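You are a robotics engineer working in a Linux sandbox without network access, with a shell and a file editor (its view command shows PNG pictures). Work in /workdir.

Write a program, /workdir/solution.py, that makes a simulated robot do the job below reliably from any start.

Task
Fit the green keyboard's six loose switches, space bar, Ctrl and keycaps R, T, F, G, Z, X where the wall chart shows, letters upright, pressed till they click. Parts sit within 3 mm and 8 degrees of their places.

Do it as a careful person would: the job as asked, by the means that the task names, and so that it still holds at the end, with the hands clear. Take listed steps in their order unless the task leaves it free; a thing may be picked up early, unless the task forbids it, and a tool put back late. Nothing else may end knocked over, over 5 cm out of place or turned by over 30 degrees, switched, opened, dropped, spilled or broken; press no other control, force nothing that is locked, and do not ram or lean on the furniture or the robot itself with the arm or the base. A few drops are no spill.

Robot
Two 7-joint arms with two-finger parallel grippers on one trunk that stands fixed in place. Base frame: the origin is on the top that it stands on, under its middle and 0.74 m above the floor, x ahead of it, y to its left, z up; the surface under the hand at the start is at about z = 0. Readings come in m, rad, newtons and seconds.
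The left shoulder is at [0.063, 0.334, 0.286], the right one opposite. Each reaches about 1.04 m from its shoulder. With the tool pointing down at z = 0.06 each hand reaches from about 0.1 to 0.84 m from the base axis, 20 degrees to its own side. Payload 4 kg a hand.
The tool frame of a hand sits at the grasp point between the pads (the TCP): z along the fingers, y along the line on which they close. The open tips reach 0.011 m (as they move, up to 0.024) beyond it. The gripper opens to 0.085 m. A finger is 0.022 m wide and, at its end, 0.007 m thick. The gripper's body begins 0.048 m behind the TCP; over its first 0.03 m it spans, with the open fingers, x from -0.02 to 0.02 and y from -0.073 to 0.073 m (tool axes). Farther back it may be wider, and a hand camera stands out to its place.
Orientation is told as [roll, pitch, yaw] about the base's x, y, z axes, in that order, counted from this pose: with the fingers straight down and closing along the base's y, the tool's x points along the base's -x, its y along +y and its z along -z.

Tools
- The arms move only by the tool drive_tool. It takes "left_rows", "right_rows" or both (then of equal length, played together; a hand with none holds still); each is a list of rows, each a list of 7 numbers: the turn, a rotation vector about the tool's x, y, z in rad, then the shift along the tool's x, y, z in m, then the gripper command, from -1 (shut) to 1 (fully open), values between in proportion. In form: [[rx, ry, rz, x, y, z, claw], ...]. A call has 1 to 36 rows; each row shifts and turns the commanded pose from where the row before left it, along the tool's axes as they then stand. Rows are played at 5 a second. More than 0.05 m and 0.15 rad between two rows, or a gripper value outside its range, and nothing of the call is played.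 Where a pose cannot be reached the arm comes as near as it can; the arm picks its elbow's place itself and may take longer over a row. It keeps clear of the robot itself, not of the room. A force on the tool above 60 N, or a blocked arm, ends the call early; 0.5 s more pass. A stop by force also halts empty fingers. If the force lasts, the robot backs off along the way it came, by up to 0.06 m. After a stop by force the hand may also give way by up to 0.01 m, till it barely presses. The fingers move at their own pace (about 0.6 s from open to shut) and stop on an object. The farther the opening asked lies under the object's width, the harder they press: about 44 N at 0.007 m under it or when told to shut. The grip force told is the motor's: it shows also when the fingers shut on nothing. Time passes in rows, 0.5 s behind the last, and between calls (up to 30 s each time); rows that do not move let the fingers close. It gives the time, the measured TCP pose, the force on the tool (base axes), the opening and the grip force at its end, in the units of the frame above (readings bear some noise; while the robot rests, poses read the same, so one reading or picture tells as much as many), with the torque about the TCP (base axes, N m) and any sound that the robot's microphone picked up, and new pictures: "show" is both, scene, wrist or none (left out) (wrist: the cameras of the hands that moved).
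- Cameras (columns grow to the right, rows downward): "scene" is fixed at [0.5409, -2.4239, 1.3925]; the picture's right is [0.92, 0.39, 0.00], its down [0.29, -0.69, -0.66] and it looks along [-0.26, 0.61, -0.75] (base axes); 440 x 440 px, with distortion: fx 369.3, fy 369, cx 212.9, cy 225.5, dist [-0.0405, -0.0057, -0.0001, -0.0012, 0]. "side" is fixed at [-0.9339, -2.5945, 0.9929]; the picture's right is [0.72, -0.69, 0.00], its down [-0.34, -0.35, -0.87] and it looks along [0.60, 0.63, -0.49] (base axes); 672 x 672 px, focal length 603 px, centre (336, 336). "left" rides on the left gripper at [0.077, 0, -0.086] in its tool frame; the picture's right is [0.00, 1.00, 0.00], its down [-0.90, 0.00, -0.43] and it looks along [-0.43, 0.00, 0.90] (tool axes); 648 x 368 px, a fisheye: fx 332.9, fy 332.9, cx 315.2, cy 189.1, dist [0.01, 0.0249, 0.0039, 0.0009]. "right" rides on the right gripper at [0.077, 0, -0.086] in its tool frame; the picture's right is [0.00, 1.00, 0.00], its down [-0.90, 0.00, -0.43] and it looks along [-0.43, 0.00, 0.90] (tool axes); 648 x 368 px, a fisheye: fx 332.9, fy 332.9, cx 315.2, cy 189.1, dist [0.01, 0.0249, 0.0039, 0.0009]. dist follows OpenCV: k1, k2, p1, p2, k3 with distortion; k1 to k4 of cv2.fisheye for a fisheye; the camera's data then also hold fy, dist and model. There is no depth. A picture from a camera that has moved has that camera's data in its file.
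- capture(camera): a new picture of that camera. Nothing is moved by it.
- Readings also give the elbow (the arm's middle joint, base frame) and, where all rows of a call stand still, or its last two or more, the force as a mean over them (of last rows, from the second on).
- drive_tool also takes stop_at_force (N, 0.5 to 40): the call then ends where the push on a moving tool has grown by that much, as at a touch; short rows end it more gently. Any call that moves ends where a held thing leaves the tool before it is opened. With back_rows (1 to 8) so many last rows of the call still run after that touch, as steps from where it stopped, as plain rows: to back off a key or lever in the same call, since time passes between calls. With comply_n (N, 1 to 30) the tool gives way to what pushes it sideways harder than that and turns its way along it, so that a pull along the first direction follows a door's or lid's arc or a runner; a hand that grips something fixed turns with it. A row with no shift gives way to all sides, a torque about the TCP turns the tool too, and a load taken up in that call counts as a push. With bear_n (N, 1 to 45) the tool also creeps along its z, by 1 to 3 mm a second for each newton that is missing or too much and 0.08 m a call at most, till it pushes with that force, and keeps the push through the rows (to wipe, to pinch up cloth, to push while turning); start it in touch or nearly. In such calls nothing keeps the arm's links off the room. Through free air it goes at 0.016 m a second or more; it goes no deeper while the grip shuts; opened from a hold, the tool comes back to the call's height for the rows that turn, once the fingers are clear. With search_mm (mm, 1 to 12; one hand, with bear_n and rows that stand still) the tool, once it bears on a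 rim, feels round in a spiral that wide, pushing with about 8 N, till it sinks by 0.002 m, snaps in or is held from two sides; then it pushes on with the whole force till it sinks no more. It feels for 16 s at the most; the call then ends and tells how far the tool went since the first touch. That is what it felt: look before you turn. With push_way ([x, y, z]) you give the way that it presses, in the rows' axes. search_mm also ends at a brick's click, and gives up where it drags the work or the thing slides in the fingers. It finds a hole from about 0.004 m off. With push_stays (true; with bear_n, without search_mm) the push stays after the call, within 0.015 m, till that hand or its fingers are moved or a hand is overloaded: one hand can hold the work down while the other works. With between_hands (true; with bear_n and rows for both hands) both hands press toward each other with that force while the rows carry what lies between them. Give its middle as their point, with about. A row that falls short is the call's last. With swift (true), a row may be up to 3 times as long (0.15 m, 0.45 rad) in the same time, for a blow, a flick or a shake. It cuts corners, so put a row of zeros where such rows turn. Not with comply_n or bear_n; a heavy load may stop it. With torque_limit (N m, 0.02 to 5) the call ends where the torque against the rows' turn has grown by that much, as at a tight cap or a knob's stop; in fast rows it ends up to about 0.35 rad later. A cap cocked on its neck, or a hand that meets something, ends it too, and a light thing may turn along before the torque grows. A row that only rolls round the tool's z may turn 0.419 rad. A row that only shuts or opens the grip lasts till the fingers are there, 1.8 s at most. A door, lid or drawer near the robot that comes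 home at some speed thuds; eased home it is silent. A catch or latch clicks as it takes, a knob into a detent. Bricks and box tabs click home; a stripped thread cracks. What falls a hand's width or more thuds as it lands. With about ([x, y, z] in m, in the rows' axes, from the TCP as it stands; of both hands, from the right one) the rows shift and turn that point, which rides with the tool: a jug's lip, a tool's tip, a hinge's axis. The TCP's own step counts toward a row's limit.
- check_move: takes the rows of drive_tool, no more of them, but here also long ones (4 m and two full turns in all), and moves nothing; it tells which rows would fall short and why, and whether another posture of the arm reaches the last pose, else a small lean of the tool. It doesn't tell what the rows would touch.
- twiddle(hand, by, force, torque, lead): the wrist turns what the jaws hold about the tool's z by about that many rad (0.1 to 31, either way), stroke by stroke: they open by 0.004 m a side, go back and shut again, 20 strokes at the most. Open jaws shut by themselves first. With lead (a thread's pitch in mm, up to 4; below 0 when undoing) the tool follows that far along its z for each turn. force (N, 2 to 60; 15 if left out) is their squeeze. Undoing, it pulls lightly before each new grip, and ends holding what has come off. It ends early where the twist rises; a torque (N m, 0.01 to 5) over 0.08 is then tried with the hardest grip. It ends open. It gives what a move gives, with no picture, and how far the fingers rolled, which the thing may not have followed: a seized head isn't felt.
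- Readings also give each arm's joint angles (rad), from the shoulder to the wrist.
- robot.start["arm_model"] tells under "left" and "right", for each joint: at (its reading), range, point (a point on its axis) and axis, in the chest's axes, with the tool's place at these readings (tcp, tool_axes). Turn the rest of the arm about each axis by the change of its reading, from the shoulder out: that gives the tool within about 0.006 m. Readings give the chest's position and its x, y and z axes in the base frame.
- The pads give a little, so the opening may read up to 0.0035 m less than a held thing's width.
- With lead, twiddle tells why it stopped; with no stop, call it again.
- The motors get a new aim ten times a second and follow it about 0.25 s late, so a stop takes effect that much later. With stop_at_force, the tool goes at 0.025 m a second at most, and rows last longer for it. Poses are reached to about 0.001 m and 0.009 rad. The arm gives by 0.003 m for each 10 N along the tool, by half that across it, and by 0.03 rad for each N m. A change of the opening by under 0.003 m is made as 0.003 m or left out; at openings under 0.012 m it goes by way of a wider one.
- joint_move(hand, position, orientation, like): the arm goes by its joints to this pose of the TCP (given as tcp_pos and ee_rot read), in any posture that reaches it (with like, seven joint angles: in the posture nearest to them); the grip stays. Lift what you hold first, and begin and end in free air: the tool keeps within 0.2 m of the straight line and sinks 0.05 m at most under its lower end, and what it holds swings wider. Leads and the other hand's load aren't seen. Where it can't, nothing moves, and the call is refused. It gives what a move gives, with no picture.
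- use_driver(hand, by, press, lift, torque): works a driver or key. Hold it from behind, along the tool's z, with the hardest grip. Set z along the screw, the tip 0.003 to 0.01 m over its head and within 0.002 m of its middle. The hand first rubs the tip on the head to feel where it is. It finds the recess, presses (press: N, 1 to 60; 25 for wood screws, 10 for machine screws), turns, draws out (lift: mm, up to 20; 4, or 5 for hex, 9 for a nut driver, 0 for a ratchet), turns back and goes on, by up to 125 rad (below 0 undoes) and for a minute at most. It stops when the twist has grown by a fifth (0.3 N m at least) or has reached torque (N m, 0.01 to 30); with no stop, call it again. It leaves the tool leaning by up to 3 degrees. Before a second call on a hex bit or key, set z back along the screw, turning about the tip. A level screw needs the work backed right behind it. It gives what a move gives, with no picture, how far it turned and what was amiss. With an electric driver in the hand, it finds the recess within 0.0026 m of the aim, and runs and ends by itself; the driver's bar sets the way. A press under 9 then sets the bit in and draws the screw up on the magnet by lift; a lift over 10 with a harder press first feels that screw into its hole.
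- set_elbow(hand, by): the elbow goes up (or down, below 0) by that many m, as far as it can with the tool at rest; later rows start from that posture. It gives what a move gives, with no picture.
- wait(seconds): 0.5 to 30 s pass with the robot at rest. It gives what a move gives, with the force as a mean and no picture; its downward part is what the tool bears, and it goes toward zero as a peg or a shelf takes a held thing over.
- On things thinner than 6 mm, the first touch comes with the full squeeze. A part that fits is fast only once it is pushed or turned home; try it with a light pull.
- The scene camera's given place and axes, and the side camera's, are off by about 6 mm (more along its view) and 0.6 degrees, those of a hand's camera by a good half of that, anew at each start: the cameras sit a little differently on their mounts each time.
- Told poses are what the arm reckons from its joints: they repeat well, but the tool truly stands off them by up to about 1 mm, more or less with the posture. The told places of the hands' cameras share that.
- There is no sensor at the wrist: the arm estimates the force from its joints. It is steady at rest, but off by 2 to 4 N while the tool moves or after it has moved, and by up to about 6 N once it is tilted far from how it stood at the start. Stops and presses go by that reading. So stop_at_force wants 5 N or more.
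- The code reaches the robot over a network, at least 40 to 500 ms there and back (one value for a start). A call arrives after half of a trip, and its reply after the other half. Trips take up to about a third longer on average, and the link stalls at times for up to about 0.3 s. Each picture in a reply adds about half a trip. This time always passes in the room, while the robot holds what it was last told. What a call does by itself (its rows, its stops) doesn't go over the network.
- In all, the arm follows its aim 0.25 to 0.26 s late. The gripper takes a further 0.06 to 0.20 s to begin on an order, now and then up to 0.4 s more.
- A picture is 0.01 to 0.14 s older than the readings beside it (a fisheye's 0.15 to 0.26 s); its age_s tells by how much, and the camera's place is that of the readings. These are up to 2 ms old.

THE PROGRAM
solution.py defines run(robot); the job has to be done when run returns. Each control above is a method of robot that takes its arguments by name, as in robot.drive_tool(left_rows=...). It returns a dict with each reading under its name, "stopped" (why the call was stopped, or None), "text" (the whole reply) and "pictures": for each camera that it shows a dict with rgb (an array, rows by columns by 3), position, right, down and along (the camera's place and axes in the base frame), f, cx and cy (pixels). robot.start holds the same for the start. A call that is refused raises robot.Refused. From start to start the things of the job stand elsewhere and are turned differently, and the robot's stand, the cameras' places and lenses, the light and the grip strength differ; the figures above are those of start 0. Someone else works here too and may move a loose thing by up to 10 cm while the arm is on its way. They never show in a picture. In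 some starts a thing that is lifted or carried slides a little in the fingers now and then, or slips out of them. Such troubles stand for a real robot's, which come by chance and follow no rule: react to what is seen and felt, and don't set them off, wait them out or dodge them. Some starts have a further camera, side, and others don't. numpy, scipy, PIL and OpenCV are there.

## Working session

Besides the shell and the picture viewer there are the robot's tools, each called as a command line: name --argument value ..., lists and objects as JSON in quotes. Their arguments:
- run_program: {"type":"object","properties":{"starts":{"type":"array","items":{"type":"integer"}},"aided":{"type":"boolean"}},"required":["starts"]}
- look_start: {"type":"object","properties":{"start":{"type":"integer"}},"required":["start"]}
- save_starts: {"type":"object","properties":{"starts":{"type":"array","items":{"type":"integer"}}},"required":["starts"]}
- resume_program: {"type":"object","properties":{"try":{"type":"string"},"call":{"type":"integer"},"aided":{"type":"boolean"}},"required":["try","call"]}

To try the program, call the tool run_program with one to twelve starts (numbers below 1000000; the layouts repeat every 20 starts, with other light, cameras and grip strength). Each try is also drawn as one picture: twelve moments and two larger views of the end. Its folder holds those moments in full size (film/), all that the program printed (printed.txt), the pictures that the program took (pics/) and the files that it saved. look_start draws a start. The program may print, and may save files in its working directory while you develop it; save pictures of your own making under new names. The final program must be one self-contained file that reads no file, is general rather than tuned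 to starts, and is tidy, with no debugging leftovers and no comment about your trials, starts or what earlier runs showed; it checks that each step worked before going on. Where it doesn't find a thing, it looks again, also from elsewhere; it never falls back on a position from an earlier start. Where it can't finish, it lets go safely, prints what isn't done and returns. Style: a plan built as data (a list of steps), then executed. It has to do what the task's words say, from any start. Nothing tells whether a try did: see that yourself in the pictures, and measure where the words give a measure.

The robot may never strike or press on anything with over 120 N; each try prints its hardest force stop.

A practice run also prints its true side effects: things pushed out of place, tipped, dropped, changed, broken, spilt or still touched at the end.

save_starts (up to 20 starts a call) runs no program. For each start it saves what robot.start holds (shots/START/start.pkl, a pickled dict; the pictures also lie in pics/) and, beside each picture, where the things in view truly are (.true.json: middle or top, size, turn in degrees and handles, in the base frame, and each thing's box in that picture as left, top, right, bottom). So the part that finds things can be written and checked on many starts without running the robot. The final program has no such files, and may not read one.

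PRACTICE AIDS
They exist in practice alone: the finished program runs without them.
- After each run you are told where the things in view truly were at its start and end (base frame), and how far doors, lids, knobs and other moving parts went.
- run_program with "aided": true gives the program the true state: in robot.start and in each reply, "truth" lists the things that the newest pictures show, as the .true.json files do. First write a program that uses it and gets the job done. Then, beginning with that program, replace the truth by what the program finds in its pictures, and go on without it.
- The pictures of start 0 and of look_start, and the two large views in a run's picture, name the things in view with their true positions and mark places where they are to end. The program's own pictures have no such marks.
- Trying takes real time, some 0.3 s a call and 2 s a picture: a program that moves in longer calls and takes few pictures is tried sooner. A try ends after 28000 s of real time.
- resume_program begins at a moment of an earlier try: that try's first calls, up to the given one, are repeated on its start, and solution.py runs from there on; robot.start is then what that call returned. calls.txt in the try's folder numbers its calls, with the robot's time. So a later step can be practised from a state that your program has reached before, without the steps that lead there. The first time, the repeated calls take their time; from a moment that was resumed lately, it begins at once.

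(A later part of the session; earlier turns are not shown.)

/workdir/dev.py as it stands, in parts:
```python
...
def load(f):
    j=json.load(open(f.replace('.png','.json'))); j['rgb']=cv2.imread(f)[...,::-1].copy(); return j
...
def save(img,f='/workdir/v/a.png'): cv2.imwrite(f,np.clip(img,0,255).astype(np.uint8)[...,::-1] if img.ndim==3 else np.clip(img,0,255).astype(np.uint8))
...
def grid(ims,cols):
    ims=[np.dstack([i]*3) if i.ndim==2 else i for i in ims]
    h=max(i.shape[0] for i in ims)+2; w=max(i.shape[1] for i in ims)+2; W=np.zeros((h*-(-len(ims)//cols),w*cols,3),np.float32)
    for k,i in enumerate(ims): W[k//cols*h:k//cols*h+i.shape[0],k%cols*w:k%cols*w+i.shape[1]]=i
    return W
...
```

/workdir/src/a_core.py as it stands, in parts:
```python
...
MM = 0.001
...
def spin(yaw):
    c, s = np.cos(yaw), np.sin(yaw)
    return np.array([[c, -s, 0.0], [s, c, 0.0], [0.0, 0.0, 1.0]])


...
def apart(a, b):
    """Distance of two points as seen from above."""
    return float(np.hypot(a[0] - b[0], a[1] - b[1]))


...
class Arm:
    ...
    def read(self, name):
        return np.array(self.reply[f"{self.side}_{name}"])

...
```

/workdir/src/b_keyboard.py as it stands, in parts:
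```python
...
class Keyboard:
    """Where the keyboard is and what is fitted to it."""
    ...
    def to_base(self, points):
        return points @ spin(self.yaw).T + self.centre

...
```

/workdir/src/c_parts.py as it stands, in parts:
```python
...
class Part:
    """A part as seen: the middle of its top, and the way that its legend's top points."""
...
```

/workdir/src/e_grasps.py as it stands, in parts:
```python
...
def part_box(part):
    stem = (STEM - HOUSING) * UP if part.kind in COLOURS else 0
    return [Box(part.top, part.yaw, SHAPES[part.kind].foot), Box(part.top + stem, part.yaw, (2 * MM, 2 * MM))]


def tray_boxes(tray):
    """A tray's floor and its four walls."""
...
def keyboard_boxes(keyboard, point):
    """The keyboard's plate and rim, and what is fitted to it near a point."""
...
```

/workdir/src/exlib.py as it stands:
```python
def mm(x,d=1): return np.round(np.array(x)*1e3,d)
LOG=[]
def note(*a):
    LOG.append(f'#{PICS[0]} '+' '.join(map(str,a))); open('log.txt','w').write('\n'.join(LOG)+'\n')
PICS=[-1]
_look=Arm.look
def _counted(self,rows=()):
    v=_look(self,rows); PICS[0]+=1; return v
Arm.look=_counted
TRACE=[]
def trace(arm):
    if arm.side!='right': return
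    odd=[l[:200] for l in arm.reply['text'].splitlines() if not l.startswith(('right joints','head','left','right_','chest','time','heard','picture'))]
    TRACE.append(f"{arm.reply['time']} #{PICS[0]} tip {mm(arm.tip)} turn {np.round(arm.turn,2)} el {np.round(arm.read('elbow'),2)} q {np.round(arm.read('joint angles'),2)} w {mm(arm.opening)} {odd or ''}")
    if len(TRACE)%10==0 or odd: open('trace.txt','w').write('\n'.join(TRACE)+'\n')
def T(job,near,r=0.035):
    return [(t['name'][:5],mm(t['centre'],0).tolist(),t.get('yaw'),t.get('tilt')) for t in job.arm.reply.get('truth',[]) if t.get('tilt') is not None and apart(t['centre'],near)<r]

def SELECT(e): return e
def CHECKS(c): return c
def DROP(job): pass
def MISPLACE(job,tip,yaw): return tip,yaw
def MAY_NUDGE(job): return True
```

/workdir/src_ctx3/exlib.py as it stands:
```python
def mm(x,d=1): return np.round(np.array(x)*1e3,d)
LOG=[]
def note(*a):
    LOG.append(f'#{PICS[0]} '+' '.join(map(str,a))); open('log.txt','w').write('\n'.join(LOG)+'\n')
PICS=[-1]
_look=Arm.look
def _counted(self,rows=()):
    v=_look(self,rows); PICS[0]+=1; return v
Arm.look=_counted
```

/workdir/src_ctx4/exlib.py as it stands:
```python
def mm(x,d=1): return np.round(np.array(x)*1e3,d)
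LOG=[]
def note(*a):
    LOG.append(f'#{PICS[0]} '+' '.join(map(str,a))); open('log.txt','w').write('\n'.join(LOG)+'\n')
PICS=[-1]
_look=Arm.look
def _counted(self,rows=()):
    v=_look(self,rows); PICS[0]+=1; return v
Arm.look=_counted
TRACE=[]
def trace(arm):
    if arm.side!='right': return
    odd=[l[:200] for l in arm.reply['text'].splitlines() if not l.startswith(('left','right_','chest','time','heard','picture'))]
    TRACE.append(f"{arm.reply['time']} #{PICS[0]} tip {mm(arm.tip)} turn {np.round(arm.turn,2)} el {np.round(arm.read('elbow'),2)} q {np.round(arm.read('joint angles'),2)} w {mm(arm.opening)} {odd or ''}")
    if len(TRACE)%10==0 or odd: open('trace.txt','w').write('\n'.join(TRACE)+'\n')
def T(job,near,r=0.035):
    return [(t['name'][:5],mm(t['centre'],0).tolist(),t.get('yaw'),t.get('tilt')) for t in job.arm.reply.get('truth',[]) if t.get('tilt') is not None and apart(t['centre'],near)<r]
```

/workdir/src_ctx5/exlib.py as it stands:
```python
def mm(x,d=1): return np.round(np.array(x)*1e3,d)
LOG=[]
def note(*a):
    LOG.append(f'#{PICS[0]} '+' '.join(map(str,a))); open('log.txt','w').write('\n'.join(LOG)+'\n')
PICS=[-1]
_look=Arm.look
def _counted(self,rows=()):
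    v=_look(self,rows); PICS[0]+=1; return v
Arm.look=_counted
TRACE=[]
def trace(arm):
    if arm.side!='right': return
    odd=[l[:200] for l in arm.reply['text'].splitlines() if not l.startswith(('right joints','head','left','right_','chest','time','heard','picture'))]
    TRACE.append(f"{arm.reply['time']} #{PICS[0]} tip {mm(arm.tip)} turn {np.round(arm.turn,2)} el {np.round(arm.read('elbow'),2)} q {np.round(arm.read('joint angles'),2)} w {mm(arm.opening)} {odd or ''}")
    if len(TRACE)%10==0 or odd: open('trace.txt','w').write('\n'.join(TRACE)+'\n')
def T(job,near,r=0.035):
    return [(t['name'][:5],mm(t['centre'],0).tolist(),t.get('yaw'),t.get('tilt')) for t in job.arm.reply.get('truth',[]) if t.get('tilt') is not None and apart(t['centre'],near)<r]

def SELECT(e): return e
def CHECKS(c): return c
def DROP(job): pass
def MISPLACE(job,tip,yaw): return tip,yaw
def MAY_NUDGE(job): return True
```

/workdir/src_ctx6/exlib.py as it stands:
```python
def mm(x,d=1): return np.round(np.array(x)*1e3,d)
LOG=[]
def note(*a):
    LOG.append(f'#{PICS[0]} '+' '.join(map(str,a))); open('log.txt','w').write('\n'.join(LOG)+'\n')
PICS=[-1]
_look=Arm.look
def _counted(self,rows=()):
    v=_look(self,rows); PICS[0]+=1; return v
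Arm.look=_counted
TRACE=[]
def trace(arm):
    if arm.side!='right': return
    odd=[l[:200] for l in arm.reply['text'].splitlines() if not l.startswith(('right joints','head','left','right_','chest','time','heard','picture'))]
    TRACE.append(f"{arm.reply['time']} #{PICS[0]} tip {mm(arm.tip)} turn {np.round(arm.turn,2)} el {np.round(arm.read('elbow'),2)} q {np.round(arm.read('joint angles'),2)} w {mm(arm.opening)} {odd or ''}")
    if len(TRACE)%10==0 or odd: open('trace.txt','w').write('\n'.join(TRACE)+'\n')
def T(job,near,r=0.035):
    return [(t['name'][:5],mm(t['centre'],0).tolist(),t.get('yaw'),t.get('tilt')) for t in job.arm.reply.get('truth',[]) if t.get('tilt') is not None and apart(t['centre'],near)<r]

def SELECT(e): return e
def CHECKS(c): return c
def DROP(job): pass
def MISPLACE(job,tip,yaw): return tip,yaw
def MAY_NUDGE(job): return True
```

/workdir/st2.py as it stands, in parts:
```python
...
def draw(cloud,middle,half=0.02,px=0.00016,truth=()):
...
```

```bash
cd /workdir; ls runs | tail -40; cat show.sh; cat st.py st2.py prep.py
```

```text
024_start47
024_start70
024_start74
024_start81
024_start84
024_start86
025_start100
025_start101
025_start102
025_start103
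025_start104
025_start105
025_start106
025_start107
025_start108
025_start109
025_start110
025_start111
026_start112
026_start113
026_start114
026_start115
026_start116
026_start117
026_start118
026_start119
026_start126
026_start130
027_start131
027_start132
027_start133
027_start134
027_start135
027_start136
027_start137
027_start138
027_start139
027_start140
027_start141
027_start142
# usage: show.sh run_start  'kind key'
awk -v k="== $2 " '/ == /{p=index($0,k)>0} p' runs/$1/log.txt | grep -v " kb \| off turn\| shut \|  hold\| set \|press" | sed 's/np.float64//g' | grep -v " change \|   in \|   in2 \| seen [A-Za-z]* (" | cut -c1-${3:-230}
exec(open('/workdir/dev.py').read())
import pickle,os,time
def records(pat='027_*'):
    out=[]
    for r in sorted(glob.glob('/workdir/runs/'+pat)):
        if os.path.exists(r+'/rec.pkl'): out+=[dict(x,run=r.split('/')[-1],k=k) for k,x in enumerate(pickle.load(open(r+'/rec.pkl','rb')))]
    return out
def getviews(r,which): 
    x=np.load(f"/workdir/runs/{r['run']}/cal.npy"); P=pics(r['run'])
    return [View(load(P[n]),x[:6]) for n in r[which]]
def edge_cloud(views,step=0.6*MM,levels=np.arange(-3,50,1.5)*MM,dbg=False):
    ref=views[0]; z0=15*MM
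    points,rgb,seen=table_patch(ref,z0,step)
    rows,cols=np.nonzero(seen.any(1))[0],np.nonzero(seen.any(0))[0]
    points=points[rows[0]:rows[-1]+1,cols[0]:cols[-1]+1]; seen=seen[rows[0]:rows[-1]+1,cols[0]:cols[-1]+1]
    def detail(view,pts):
        light=np.log(view.sample(pts).sum(-1)+25)
        return cv2.GaussianBlur(light,(0,0),1.0)-cv2.GaussianBlur(light,(0,0),2.5)
    W=lambda a: cv2.GaussianBlur(a,(0,0),2.2)
    own=detail(ref,points); energy=W(own*own)
    vol=[]
    for z in levels:
        pts=ref.place+(points-ref.place)*(z-ref.place[2])/(z0-ref.place[2])
        agree=[]
        for v in views[1:]:
            other=detail(v,pts); ok=cv2.erode(np.uint8(v.shows(pts)),np.ones((9,9),np.uint8))>0
            agree.append(np.where(ok,2*W(own*other)/(energy+W(other*other)+1e-5),np.nan))
        vol.append(agree)
    vol=np.float32(vol)
    return points,seen,energy,vol,ref,z0,levels
if __name__=='__main__':
    R=records(); print(len(R),sum(r['it'] is None for r in R))
    for i,r in enumerate(R):
        it=r['it']; print(i,r['run'][-3:],r['kind'],len(r['hi']),r['lo'] and len(r['lo']),mm(r['at'],0),it and (mm(it['centre'],0),it['tilt'],round(apart(it['centre'],r['at'])*1e3)),end=' || ' if i%2==0 else '\n')
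exec(open('/workdir/st.py').read().split("def edge_cloud")[0])
LEVELS=np.arange(-3,52,1.5)*MM
def relief(views,middle,half,step=0.6*MM):
    """Points on the edges that the views show around a place, each at the height at which the views agree on it."""
    shades=[np.log(view.rgb.sum(-1)+20) for view in views]
    clear=[cv2.erode(view.free,np.ones((9,9),np.uint8)) for view in views]
    coarse=patch(at_height(middle,15*MM),0,half[1],half[0],8*step)
    def enlarge(a): return cv2.resize(np.float32(a),None,fx=8,fy=8)[4:-4,4:-4]
    def detail(k,points):
        pixels=enlarge(views[k].project(points))
        shade=cv2.remap(shades[k],pixels,None,cv2.INTER_LINEAR)
        fine=cv2.GaussianBlur(shade,(0,0),1.0)
        return fine,fine-cv2.GaussianBlur(shade,(0,0),2.5),cv2.remap(clear[k],pixels,None,cv2.INTER_NEAREST)
    W=lambda a: cv2.GaussianBlur(a,(0,0),2.0)
    cloud=[]
    for k,view in enumerate(views):
        fine,own,seen=detail(k,coarse); energy=W(own*own); scores=[]
        for z in LEVELS:
            points=view.place+(coarse-view.place)*(z-view.place[2])/(15*MM-view.place[2])
            total,count=0,0
            for j in set(range(len(views)))-{k}:
                _,other,ok=detail(j,points)
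                total=total+ok*2*W(own*other)/(energy+W(other*other)+2e-5); count=count+ok
            scores.append(total/np.maximum(count,2.5))
        scores=np.float32(scores); level=scores.argmax(0)
        gy,gx=np.gradient(fine); slope=np.hypot(gx,gy)
        good=(seen>0)&(scores.max(0)>0.55)&(slope>0.015)&(slope>0.85*ndimage.maximum_filter(slope,5))&(level>0)&(level<len(LEVELS)-1)
        r,c=np.nonzero(good); l=level[good]
        a,b,d=(scores[l+i,r,c] for i in (-1,0,1))
        z=LEVELS[l]+1.5*MM*0.5*(a-d)/np.minimum(a-2*b+d,-1e-9)
        rays=enlarge(coarse)[good]-view.place
        cloud.append(np.column_stack([view.place+rays*((z-view.place[2])/rays[:,2])[:,None],b,slope[good]]))
    return np.concatenate(cloud)
def draw(cloud,middle,half=0.02,px=0.00016,truth=()):
    n=int(2*half/px); im=np.zeros((n,n,3),np.float32)
    col=cv2.applyColorMap(np.uint8(np.clip(cloud[:,2]/0.045,0,1)*255)[:,None],cv2.COLORMAP_JET)[:,0,::-1]
    P=lambda p:(int((middle[1]-p[1]+half)/px),int((middle[0]-p[0]+half)/px))
    for i in np.argsort(cloud[:,2]):
        if apart(cloud[i],middle)<1.5*half: cv2.circle(im,P(cloud[i]),1,col[i].tolist(),-1)
    for t in truth: cv2.drawMarker(im,P(t['centre']),(255,255,255),0,12,1)
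    return im
exec(open('/workdir/st.py').read().split("def edge_cloud")[0])
from multiprocessing import Pool
def work(r):
    V=getviews(r,'hi'); t=time.time(); C=relief(V,r['at'],0.11); t=time.time()-t
    kb=Keyboard(); kb.centre,kb.yaw=r['kb']
    trays=[]
    for top,yaw in r['trays']:
        tr=apart(top,r['at'])<0.16 and find_tray(V[0],top)
        trays.append((tr.top,tr.yaw,1) if tr else (top,yaw,0))
    up=[(p.kind,p.top,p.yaw,p.score,k) for k,v in enumerate(V[:4]) if k!=2 for p in spot_small_parts(v,14*MM,lambda q:apart(q,r['at'])<0.13 and not kb.covers(q),r['tints'])]
    return dict(r,cloud=np.float32(C),trays2=trays,up=up,t=t)
if __name__=='__main__':
    cv2.setNumThreads(1)
    with Pool(4) as p: out=p.map(work,records())
    pickle.dump(out,open('/workdir/v/clouds.pkl','wb')); print(np.mean([r['t'] for r in out]),np.mean([len(r['cloud']) for r in out]))
```

```bash
cd /workdir && for r in runs/025_start10[0-5]; do echo $r; grep -E "^#[0-9]+ (== [RTFGZX] | pick [RTFGZX]|  in|  eased|  shut|TROUBLE)" $r/log.txt | awk '/== R/{p=1} p' | cut -c1-170 | head -30; done 2>/dev/null | head -120
```

```text
runs/025_start100
#75 == R R 0 632.9
#79  pick R seen-shift [ 0.   0.  -0.2] turn [-90.   0.   0.] clear [-0.2  1.3]
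#79   in [ 0.5  0.3 -0.2] 0.0
#79   in2 [ 1.4  0.7 -1.6] 4.6 17.1
#79 TROUBLE something is in the fingers' way [390.8 216.5  10.8] 
#79 == R R 1 673.6
#82  pick R seen-shift [-0.2 -0.1 -0.3] turn [0. 0. 4.] clear [1.3 1.5]
#82   in [ 0.2  0.  -0.1] -0.4
#82   in2 [-0.1  0.5  0.4] -1.3 16.8
#82   shut [-0.2  0.6  0.3] 16.1 17.8
#84 == T T 0 730.2
#88  pick T seen-shift [-0.4 -0.1 -0.2] turn [-0.  0.  0.] clear [2.1]
#88   in [-0.4 -0.1  0.5] -1.0
#88   shut [-0.4 -0.1  0.4] 16.1 19.0
#90 == F F 0 783.4
#94  pick F seen-shift [ 0.4 -0.1 -0.4] turn [-0.  0. -4.] clear [1.3 2.6]
#94   in [-0.   0.3  0.6] -1.6
#94   in2 [-0.  -0.1  1. ] -2.5 16.8
#94   shut [-0.   0.   0.8] 16.1 18.0
#96 == G G 0 840.0
#100  pick G seen-shift [-0.3 -0.4 -0.4] turn [-0.  0.  4.] clear [1.3 1.3]
#100   in [ 0.1 -0.5  0.3] -1.1
#100   in2 [-0.4  0.7 -1.5] 3.6 17.5
#100 TROUBLE something is in the fingers' way [421.3 214.   10.5] 
#100 == G G 1 873.2
#103  pick G seen-shift [ 0.8 -0.  -0.2] turn [-90.   0.   4.] clear [1.3 1.3]
#103   in [-0.4 -0.1  0.5] -1.0
#103   in2 [-0.7  0.2  0.5] -1.5 17.1
#103   shut [-0.7  0.2  0.5] 16.1 17.7
#108 == Z Z 0 939.9
runs/025_start101
#72 == R R 0 619.7
#76  pick R seen-shift [ 0.4 -0.1 -0.5] turn [-90.   0.   0.] clear [0.1 1.4]
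#76   in [ 0.6 -0.1 -0.4] 4.6
#76   in2 [ 0.1 -0.6  1.5] -0.1 17.2
#76   shut [ 0.3 -0.4  1.1] 16.0 17.5
#80 == T T 0 701.0
#84  pick T seen-shift [ 0.2  0.3 -0.4] turn [-0.  0.  0.] clear [2.1]
#84   in [-0.1 -0.6  0.7] 0.3
#84   shut [-0.1 -0.3 -0.5] 16.0 17.6
#86 == F F 0 760.5
#90  pick F seen-shift [ 0.5 -0.  -0.5] turn [ 0.  0. -4.] clear [1.3 2.6]
#90   in [-0.3 -0.1  0.4] 0.9
#90   in2 [-0.3 -0.5  1.1] -0.5 16.8
#90   shut [-0.4 -0.6  1.1] 16.0 17.1
#92 == G G 0 821.0
#96  pick G seen-shift [-0.  -0.3 -0.3] turn [-0.  0.  4.] clear [1.3 0.9]
#96   in [-0.2 -0.4  0.7] -0.9
#96   in2 [-0.  -0.4  0.2] -0.4 16.8
#96   shut [-0.  -0.4  0. ] 16.0 17.7
#101 == Z Z 0 940.8
#105  pick Z seen-shift [ 0.2  0.  -0.3] turn [-0.  0.  0.] clear [1.7]
#105   in [ 0.3 -0.5  0.9] 0.1
#105   shut [ 0.3 -0.5  0.9] 16.0 17.7
#107 == X X 0 1001.3
#111  pick X seen-shift [ 0.2  0.3 -0.6] turn [-90.   0.   4.] clear [1.3 2. ]
#111   in [-0.  -0.9  0. ] 0.6
#111   in2 [0.1 0.1 0.3] -0.4 16.8
#111   shut [0.1 0.1 0.3] 16.0 17.9
runs/025_start102
#66 == R R 0 628.7
#70  pick R seen-shift [-0.2 -0.1 -0.2] turn [-90.   0.   0.] clear [-0.1  1.2]
#70   in [-0.  -0.2 -0.2] 2.3
#70   in2 [-0.1 -0.  -0. ] 0.5 16.8
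#70   shut [ 0.2 -0.  -0.4] 16.0 17.5
#73 == T T 0 699.6
#77  pick T seen-shift [-0.  -0.2 -0.5] turn [0. 0. 0.] clear [2.1]
#77   in [ 0.1 -0.2  0.4] 0.4
#77   shut [-0.1 -0.5 -0.1] 16.0 17.6
#79 == F F 0 752.7
#83  pick F seen-shift [ 0.1 -0.  -0.3] turn [-0.  0. -4.] clear [1.3 2.7]
#83   in [0.3 0.  0.1] 0.6
#83   in2 [-0.4  0.1  1. ] -0.9 16.8
#83   shut [-0.5 -0.   0. ] 16.0 17.1
#85 == G G 0 810.4
#89  pick G seen-shift [-0.  -0.1 -0.2] turn [-0.  0.  4.] clear [1.3 0.9]
#89   in [ 0.4 -0.1  0.8] -0.5
#89   in2 [ 0.6 -0.1  0.8] 0.1 16.8
#89   shut [ 0.4 -0.3  0.3] 16.0 17.8
#91 == Z Z 0 872.2
#95  pick Z seen-shift [ 0.2  0.2 -0.3] turn [0. 0. 0.] clear [2.4]
#95   in [ 0.  -0.3  0.2] 0.2
#95   shut [ 0.  -0.3  0.3] 16.0 17.4
#97 == X X 0 928.8
#109  pick X seen-shift [ 0.2  0.2 -0.3] turn [-90.   0.   4.] clear [1.3 2.1]
#109   in [0.1 0.1 0.1] 0.2
#109   in2 [ 0.1 -0.4  0.4] 1.5 16.8
#109   shut [ 0.1 -0.4  0.3] 16.0 16.9
runs/025_start103
#64 == R R 0 724.7
#68  pick R seen-shift [-0.1 -0.6 -0.5] turn [-90.   0.   0.] clear [0.5 1.8]
#68   in [ 0.7  0.5 -0.5] 2.9
#68   in2 [0.2 0.3 0.8] 1.0 16.8
#68   shut [0.3 0.2 0.7] 16.4 18.9
#72 == T T 0 821.3
#76  pick T seen-shift [ 0.1  0.2 -0.2] turn [0. 0. 0.] clear [2.1]
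#76   in [-0.  -0.   0.1] -0.7
#76   shut [-0.1 -0.   0. ] 16.1 18.9
#78 == F F 0 884.3
#82  pick F seen-shift [ 0.2  0.2 -0.3] turn [ 0.  0. -4.] clear [1.3 2.6]
#82   in [-0.4  0.4  0.3] -1.0
#82   in2 [ 0.2 -0.1  0.8] -2.1 16.8
#82   shut [ 0.2 -0.1  0.7] 16.1 18.9
#84 == G G 0 952.5
#89  pick G seen-shift [-0.1 -0.  -0.1] turn [0. 0. 4.] clear [1.3 1.1]
#89   in [ 0.3 -0.2  0.5] 0.4
#89   in2 [-0.2 -0.2  0.8] -1.6 16.8
#89   shut [-0.3 -0.2  0.7] 16.1 18.1
#91 == Z Z 0 1029.7
#95  pick Z seen-shift [-0.4  0.  -0.1] turn [0. 0. 0.] clear [2.2]
#95   in [-0.2 -0.   0.1] -2.2
#95   shut [-0.2 -0.   0.1] 16.1 18.5
#97 == X X 0 1095.0
#101  pick X seen-shift [ 0.4 -0.1 -0.5] turn [-90.   0.   4.] clear [1.3 2.1]
#101   in [ 0.5 -0.8  0.2] 0.2
#101   in2 [ 0.4 -0.7  0.8] -0.5 16.8
#101   shut [ 0.4 -0.6  0.6] 16.1 18.8
runs/025_start104
#64 == R R 0 629.1
```

```bash
cd /workdir && cat dev.py; python - <<'E'
import pickle,numpy as np
R=pickle.load(open('v/clouds.pkl','rb'))
r=R[5]; print(r['run'],r['kind'],r['at'],r['cloud'].shape,r['trays2'])
for t in r['truth'][:60]: print({k:(np.round(v,3).tolist() if isinstance(v,(list,tuple)) else v) for k,v in t.items() if k not in('box','handles')})
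print([(u[0],np.round(u[1]*1e3),round(u[3],2),u[4]) for u in r['up']])
E
```

```text
import sys,glob,json,cv2,numpy as np,importlib
np.set_printoptions(precision=2,suppress=True,linewidth=160)
for f in sorted(glob.glob('/workdir/src/[a-h]_*.py')): exec(compile(open(f).read(),f,'exec'))
exec(open("/workdir/src/exlib.py").read())
def note(*a): print(*a)
def load(f):
    j=json.load(open(f.replace('.png','.json'))); j['rgb']=cv2.imread(f)[...,::-1].copy(); return j
def pics(run): return [f for f in sorted(glob.glob(f'/workdir/runs/{run}/pics/*_right.png'),key=lambda f:int(f.split('/')[-1].split('_')[0])) if '/000_' not in f]
def views(run,err=np.zeros(6)): return [View(load(f),err) for f in pics(run)]
def save(img,f='/workdir/v/a.png'): cv2.imwrite(f,np.clip(img,0,255).astype(np.uint8)[...,::-1] if img.ndim==3 else np.clip(img,0,255).astype(np.uint8))
def gam(im,g=0.7): return 255*(np.maximum(im,0)/np.percentile(im,99.5))**g
def grid(ims,cols):
    ims=[np.dstack([i]*3) if i.ndim==2 else i for i in ims]
    h=max(i.shape[0] for i in ims)+2; w=max(i.shape[1] for i in ims)+2; W=np.zeros((h*-(-len(ims)//cols),w*cols,3),np.float32)
    for k,i in enumerate(ims): W[k//cols*h:k//cols*h+i.shape[0],k%cols*w:k%cols*w+i.shape[1]]=i
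    return W
def truth(layout):
    T={}
    for f in glob.glob(f'/workdir/shots/{layout%20}/pics/*.true.json'):
        for t in json.load(open(f))['things']: T[(t['name'],tuple(t['centre']))]=t
    return list(T.values())
def cal(run):
    V=views(run); kb=Keyboard()
    x=np.load(f'/workdir/runs/{run}/cal.npy'); kb.centre,kb.yaw=x[6:9],x[9]
    return [v.correct(x[:6]) for v in V],kb
def inhand(v,half=0.016,step=0.0001): return v.sample(patch(v.tip+0.003*UP,v.yaw,half,half,step))
def one(run,n):
    x=np.load(f'/workdir/runs/{run}/cal.npy'); return View(load(pics(run)[n]),x[:6])
027_start131 red [0.32383763 0.07785215 0.03344164] (24298, 3) [(array([0.3742512 , 0.06190996, 0.018     ]), np.float64(-0.0748292438997468), 1), (array([0.35636988, 0.22440895, 0.018     ]), np.float64(-0.06982939788842571), 1)]
{'name': 'red key switch', 'centre': [0.324, 0.075, 0.006], 'size': [0.016, 0.016, 0.011], 'yaw': -111.0, 'tilt': 0, 'foot_top_z': [0.0, 0.011]}
{'name': 'red key switch', 'centre': [0.267, 0.075, 0.019], 'size': [0.016, 0.016, 0.011], 'yaw': -87.0, 'tilt': 75, 'foot_top_z': [0.007, 0.031]}
{'name': 'red key switch', 'centre': [0.349, 0.033, 0.01], 'size': [0.016, 0.016, 0.011], 'yaw': -96.0, 'tilt': 0, 'foot_top_z': [0.004, 0.015]}
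{'name': 'red key switch', 'centre': [0.393, 0.092, 0.01], 'size': [0.016, 0.016, 0.011], 'yaw': -80.0, 'tilt': 0, 'foot_top_z': [0.004, 0.015]}
{'name': 'brown key switch', 'centre': [0.391, 0.062, 0.01], 'size': [0.016, 0.016, 0.011], 'yaw': -83.0, 'tilt': 0, 'foot_top_z': [0.004, 0.015]}
{'name': 'brown key switch', 'centre': [0.389, 0.025, 0.01], 'size': [0.016, 0.016, 0.011], 'yaw': -85.0, 'tilt': 0, 'foot_top_z': [0.004, 0.015]}
{'name': 'letter keycap', 'centre': [0.339, 0.262, 0.009], 'size': [0.016, 0.016, 0.01], 'yaw': -73.0, 'tilt': 0, 'foot_top_z': [0.004, 0.014]}
{'name': 'letter keycap', 'centre': [0.336, 0.226, 0.009], 'size': [0.016, 0.016, 0.01], 'yaw': -99.0, 'tilt': 0, 'foot_top_z': [0.004, 0.014]}
{'name': 'letter keycap', 'centre': [0.342, 0.198, 0.009], 'size': [0.016, 0.016, 0.01], 'yaw': -100.0, 'tilt': 0, 'foot_top_z': [0.004, 0.014]}
{'name': 'letter keycap', 'centre': [0.261, 0.196, 0.026], 'size': [0.016, 0.016, 0.01], 'yaw': -87.0, 'tilt': 37, 'foot_top_z': [0.017, 0.034]}
{'name': 'letter keycap', 'centre': [0.373, 0.224, 0.009], 'size': [0.016, 0.016, 0.01], 'yaw': -77.0, 'tilt': 0, 'foot_top_z': [0.004, 0.014]}
{'name': 'letter keycap', 'centre': [0.368, 0.188, 0.009], 'size': [0.016, 0.016, 0.01], 'yaw': -84.0, 'tilt': 0, 'foot_top_z': [0.004, 0.014]}
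{'name': 'space bar', 'centre': [0.267, -0.098, 0.005], 'size': [0.116, 0.022, 0.01], 'yaw': 62.0, 'tilt': 0, 'foot_top_z': [0.0, 0.01]}
{'name': 'control keycap', 'centre': [0.415, -0.033, 0.005], 'size': [0.022, 0.017, 0.01], 'yaw': -72.0, 'tilt': 0, 'foot_top_z': [0.0, 0.01]}
{'name': 'switch tray', 'centre': [0.377, 0.062, 0.009], 'size': [0.115, 0.08, 0.018], 'yaw': -94.0, 'tilt': 0, 'foot_top_z': [0.0, 0.018]}
{'name': 'keycap', 'centre': [0.46, 0.08, 0.028], 'size': [0.016, 0.016, 0.01], 'yaw': -81.0, 'tilt': 0, 'foot_top_z': [0.023, 0.033]}
{'name': 'keycap', 'centre': [0.465, 0.05, 0.028], 'size': [0.016, 0.016, 0.01], 'yaw': -81.0, 'tilt': 0, 'foot_top_z': [0.023, 0.033]}
[('red', array([394.,  92.,  14.]), 0.85, 0), ('brown', array([392.,  62.,  14.]), 0.85, 0), ('brown', array([390.,  25.,  14.]), 0.88, 0), ('X', array([369., 188.,  14.]), 0.96, 0), ('red', array([349.,  33.,  14.]), 0.92, 0), ('F', array([344., 198.,  14.]), 0.97, 0), ('red', array([324.,  76.,  14.]), 0.85, 0), ('red', array([393.,  92.,  14.]), 0.85, 1), ('brown', array([391.,  61.,  14.]), 0.84, 1), ('brown', array([389.,  25.,  14.]), 0.88, 1), ('X', array([369., 188.,  14.]), 0.97, 1), ('red', array([349.,  32.,  14.]), 0.93, 1), ('F', array([343., 198.,  14.]), 0.96, 1), ('red', array([324.,  76.,  14.]), 0.79, 1), ('red', array([393.,  92.,  14.]), 0.82, 3), ('X', array([369., 188.,  14.]), 0.95, 3), ('red', array([349.,  33.,  14.]), 0.93, 3), ('F', array([343., 198.,  14.]), 0.95, 3), ('red', array([323.,  75.,  14.]), 0.83, 3)]
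```

```bash
cd /workdir && sed -n 110,240p src/b_keyboard.py
```

```text
        return (points - self.centre) @ spin(self.yaw)

    def key(self, name, height=0.0):
        return self.to_base(KEYS[name] + height * UP)

    def covers(self, point, margin=0.0):
        return bool(np.all(np.abs(self.to_own(point)[:2]) < RIM_OUTER + margin))

    def bare_stems(self):
        return sorted(set(KEYS) - self.sockets - self.caps)

    def patterns(self, step):
        """Expected look at three heights: (height, feature, its limit, pattern)."""
        grid = patch(np.zeros(3), 0, RIM_OUTER[1] + 5 * MM, RIM_OUTER[0] + 5 * MM, step)[..., :2]

        def squares(names, half):
            return sum(np.all(np.abs(grid - KEYS[n][:2]) < half, -1) for n in names) * np.float32(1)

        rim = np.all(np.abs(grid) < RIM_OUTER, -1) & np.any(np.abs(grid) > RIM_INNER, -1)
        layers = ((0.0, brightness, 0.5, -squares(self.sockets, SOCKET_HALF)),
                  (RIM, brightness, 0.5, 0.7 * squares(set(KEYS) - self.sockets, HOUSING_HALF) - rim),
                  (STEM - MM, redness, 0.3, 3 * squares(self.bare_stems(), 2.2 * MM)))
        whole = np.ones(grid.shape[:2])
        return [(height, feature, limit, contrast(pattern.astype(np.float32), whole, 6 * MM / step, 9))
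                for height, feature, limit, pattern in layers]

    def match(self, views, middle, reach, yaws, step=1.25 * MM):
        """Best fit of the pattern around a point: (contrast, centre, yaw)."""
        layers = self.patterns(step)
        size = reach + float(np.hypot(*RIM_OUTER)) + 10 * MM
        images = []
        for height, feature, limit, _ in layers:
            rgb, seen = mosaic(views, patch(at_height(middle, self.centre[2] + height), 0, size, size, step))
            images.append(contrast(feature(rgb), seen, 6 * MM / step, limit))
        rows, columns = layers[0][3].shape
        spare, half = round(reach / step), len(seen) // 2
        best = (-np.inf,)
        for yaw in yaws:
            warp = cv2.getRotationMatrix2D((half, half), -np.degrees(yaw), 1)
            warp[:, 2] += np.array([columns // 2, rows // 2]) + spare - half
            turned = [cv2.warpAffine(image, warp, (columns + 2 * spare, rows + 2 * spare))
                      for image in images + [seen.astype(np.float32)]]
            score = sum(cv2.matchTemplate(image, layer[3], cv2.TM_CCORR)
                        for image, layer in zip(turned, layers))
            _, top, _, (column, row) = cv2.minMaxLoc(score)
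            if top > best[0]:
                shown = turned[-1][row:row + rows, column:column + columns]
                energy = sum((layer[3] ** 2 * shown).sum() for layer in layers)
                shift = spin(yaw) @ [(spare - row) * step, (spare - column) * step, 0]
                best = (top, top / (energy + 300), at_height(middle, self.centre[2]) + shift, yaw)
        return best[1:]

    def socket_edges(self, view, reach):
        """Rims of the empty sockets in a view: own points, own normals, offsets found."""
        ring, outward = outline(SOCKET_HALF, SOCKET_HALF, 3)
        points = np.concatenate([KEYS[name] + ring for name in sorted(self.sockets)])
        normals = np.tile(outward, (len(self.sockets), 1))
        placed = self.to_base(points)
        offsets, rise = find_edges(view, placed, normals @ spin(self.yaw).T, reach,
                                   lambda rgb: np.sqrt(rgb[..., 0] + 5))
        rays = placed - view.place
        good = view.shows(placed) & (rise > 0.04) & (np.hypot(*rays[:, :2].T) < -1.2 * rays[:, 2])
        return points[good], normals[good], offsets[good]

    def stem_offsets(self, view, reach):
        """Red stems in a view, in the same form as socket_edges."""
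        points, normals, offsets = [], [], []
        for name in self.bare_stems():
            middle = self.key(name, STEM - 1.5 * MM)
            grid = patch(middle, self.yaw, reach + 3 * MM, reach + 3 * MM, 0.3 * MM)
            if apart(middle, view.place) > view.place[2] - middle[2] or not view.shows(grid).all():
                continue
            red = redness(view.sample(grid))
            red = cv2.GaussianBlur(red - np.median(red), (0, 0), 1.5)
            if red.max() > 0.3:
                weight = np.maximum(red - 0.4 * red.max(), 0)
                found = (grid * weight[..., None]).sum((0, 1)) / weight.sum()
                points += [KEYS[name]] * 2
                normals += [[1.0, 0, 0], [0, 1.0, 0]]
                offsets += list(self.to_own(found)[:2] - KEYS[name][:2])
        return np.reshape(points, (-1, 3)), np.reshape(normals, (-1, 3)), np.array(offsets)

    def refine(self, view, marks, reaches=(4 * MM, 2 * MM, 1.2 * MM)):
        """Fit the pose to socket_edges or stem_offsets, if enough of them agree; tells whether they do."""
        before, agree = (self.centre, self.yaw), False
        for reach in reaches:
            points, normals, offsets = marks(view, reach)
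            agree = len(points) >= 12
            if not agree:
                break
            (dx, dy, turn, _), misfit = rigid_step(points, normals, offsets, reach / 6)
            self.centre, self.yaw = self.to_base(np.array([dx, dy, 0])), self.yaw + turn
            agree = np.mean(np.abs(misfit) < 0.6 * MM) > 0.6
        if not agree:
            self.centre, self.yaw = before
        return agree


def calibrate(views, keyboard, mount_error):
    """Find how the camera sits on its mount from views of the sockets, whose height is known.

    Also sets the keyboard's pose.
    """
    def measure(view, reach):
        points, normals, offsets = keyboard.socket_edges(view, reach)
        found = keyboard.to_base(points + offsets[:, None] * normals)
        pixels = view.project(found)
        along = view.project(found + np.cross(normals, UP) @ spin(keyboard.yaw).T * 1e-4) - pixels
        return points, pixels, along[:, ::-1] * [1, -1] / np.linalg.norm(along, axis=1)[:, None]

    def misfit(x):
        keyboard.centre, keyboard.yaw = at_height(x[6:8], keyboard.centre[2]), x[8]
        return np.concatenate([((view.correct(x[:6]).project(keyboard.to_base(points)) - pixels) * across).sum(1)
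                               for view, (points, pixels, across) in zip(views, marks)])

    x = np.array([*mount_error, *keyboard.centre[:2], keyboard.yaw])
    marks = []
    for view in views:
        _, keyboard.centre, keyboard.yaw = keyboard.match([view], x[6:8], 20 * MM, x[8] + np.arange(-2, 3) * 0.02)
        keyboard.refine(view, keyboard.socket_edges)
        marks.append(measure(view, 1.5 * MM))
    for _ in range(3):
        x = least_squares(misfit, x, loss="cauchy", f_scale=0.5, x_scale=MM).x
        left = misfit(x)
        marks = [measure(view, 1.0 * MM) for view in views]
    if len(left) < 60 * len(views) or np.median(np.abs(left)) > 0.5:
        raise Trouble("the camera's views of the sockets do not agree")
    return x[:6]
```

```bash
cd /workdir && cat > lump.py <<'E'
exec(open('/workdir/st.py').read().split("def edge_cloud")[0])
exec("def draw"+open('/workdir/st2.py').read().split("def draw")[1])
R=pickle.load(open('/workdir/v/clouds.pkl','rb'))
WORD={'red key switch':'red','brown key switch':'brown','letter keycap':'R','control keycap':'Ctrl','space bar':'Space'}
def setup(r):
    kb=Keyboard(); kb.centre,kb.yaw=r['kb']
    trays=[Part('tray',t,y) for t,y,_ in r['trays2']]
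    standing=[Part(k,t,y) for k,t,y in r['loose']]
    ups=[Part(k,t,y,s) for k,t,y,s,_ in r['up']]
    return kb,trays,standing,ups
def kboxes(kb):
    seen=[];out=[]
    for y in np.arange(-0.15,0.16,0.05):
        for b in keyboard_boxes(kb,kb.to_base(np.array([0,y,0]))):
            key=tuple(np.round(b.top,4))+tuple(np.round(b.half,4))
            if key not in seen: seen.append(key); out.append(b)
    return out
def strays(r,standing,ups):
    out=[]
    for t in r['truth']:
        if t['name'] in WORD:
            c=np.array(t['centre'])
            known=any(apart(c,p.top)<0.005 for p in standing+ups) and c[2]<0.013
            if not known: out.append(t)
    return out
if __name__=='__main__':
    n=0
    for i,r in enumerate(R):
        kb,trays,standing,ups=setup(r)
        S=[t for t in strays(r,standing,ups) if np.abs(np.array(t['centre'])-r['at'])[:2].max()<0.1]
        n+=len(S)
        print(i,r['run'][-3:],r['kind'],[(WORD[t['name']],mm(np.array(t['centre'])-r['at']*[1,1,0],0).astype(int).tolist(),t['tilt']) for t in S][:5]) if i%4==0 else 0
    print(n)
E
python lump.py | cut -c1-220
```

```text
0 131 F []
4 131 Space [('Space', [1, -3, 5], 0)]
8 132 R [('R', [-71, 6, 28], 0)]
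12 132 red [('red', [-67, 35, 8], 141)]
16 133 F [('R', [-52, 7, 28], 0), ('R', [-53, 26, 28], 0)]
20 133 red [('red', [5, 49, 8], 141), ('red', [15, 31, 8], 141), ('red', [9, -47, 8], 141), ('Space', [-63, 48, 26], 9)]
24 134 red [('red', [-9, -7, 8], 141)]
28 134 brown [('red', [-3, 63, 8], 141), ('Ctrl', [-54, 73, 20], 92)]
32 135 T [('R', [4, 4, 26], 17), ('R', [-6, 37, 28], 0), ('R', [-7, 56, 28], 0)]
36 135 Ctrl [('R', [54, -17, 26], 17), ('R', [80, -7, 25], 0), ('Ctrl', [-36, -26, 10], 90), ('R', [44, 16, 28], 0), ('R', [25, 10, 28], 0)]
40 136 red []
44 136 red [('red', [33, 25, 8], 141), ('red', [-19, -6, 19], 164), ('Space', [-50, 42, 24], 6)]
48 137 red []
52 137 red [('red', [41, -24, 12], 106)]
56 139 red []
60 139 red [('red', [19, 4, 12], 141), ('red', [-22, -37, 8], 141)]
64 140 T []
68 140 Space [('Space', [3, -4, 5], 0)]
72 141 red [('red', [-7, 22, 8], 141)]
76 141 brown [('red', [-21, 51, 8], 141), ('red', [-20, -8, 8], 106), ('Space', [-72, 7, 19], 0)]
80 142 red []
84 142 red [('red', [3, 59, 8], 141), ('red', [5, -19, 8], 141), ('Ctrl', [-71, 86, 26], 22)]
214
```

```bash
cd /workdir && python - <<'E'
import re
s=open('lump.py').read()
s=s.replace("            if not known: out.append(t)","            kb=Keyboard(); kb.centre,kb.yaw=r['kb']\n            known|=any(apart(c,kb.key(n))<0.006 and c[2]<0.03 for n in kb.caps)\n            if not known: out.append(t)")
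s=s.split("if __name__")[0]
open('lump.py','w').write(s)
E
cat > lump2.py <<'E'
exec(open('/workdir/lump.py').read())
def support(points,boxes,margin):
    return np.max([np.where(np.all(np.abs((points-b.top)@spin(b.yaw))[...,:2]<np.add(b.half,margin),-1),b.top[2],0) for b in boxes]+[0*points[...,2]],axis=0)
def allboxes(r):
    kb,trays,standing,ups=setup(r)
    boxes=kboxes(kb)+[b for t in trays for b in tray_boxes(t)]
    parts=[]
    for p in sorted(ups,key=lambda p:-p.score)+standing:
        if all(apart(p.top,q.top)>0.009 for q in parts): parts.append(p)
    return boxes+[b for p in parts for b in part_box(p)]
def high(r,m=2*MM,h=4*MM):
    C=r['cloud'].astype(float); return C[C[:,2]-support(C,allboxes(r),m)>h]
if __name__=='__main__':
    ims=[]
    for i in map(int,sys.argv[1:]):
        r=R[i]; kb,trays,standing,ups=setup(r)
        ims.append(draw(high(r),r['at'],0.11,0.0005,strays(r,standing,ups)))
    save(grid(ims,3))
E
python lump2.py 12 20 28 32 44 52 60 76 84
```

```text
(no output)
```

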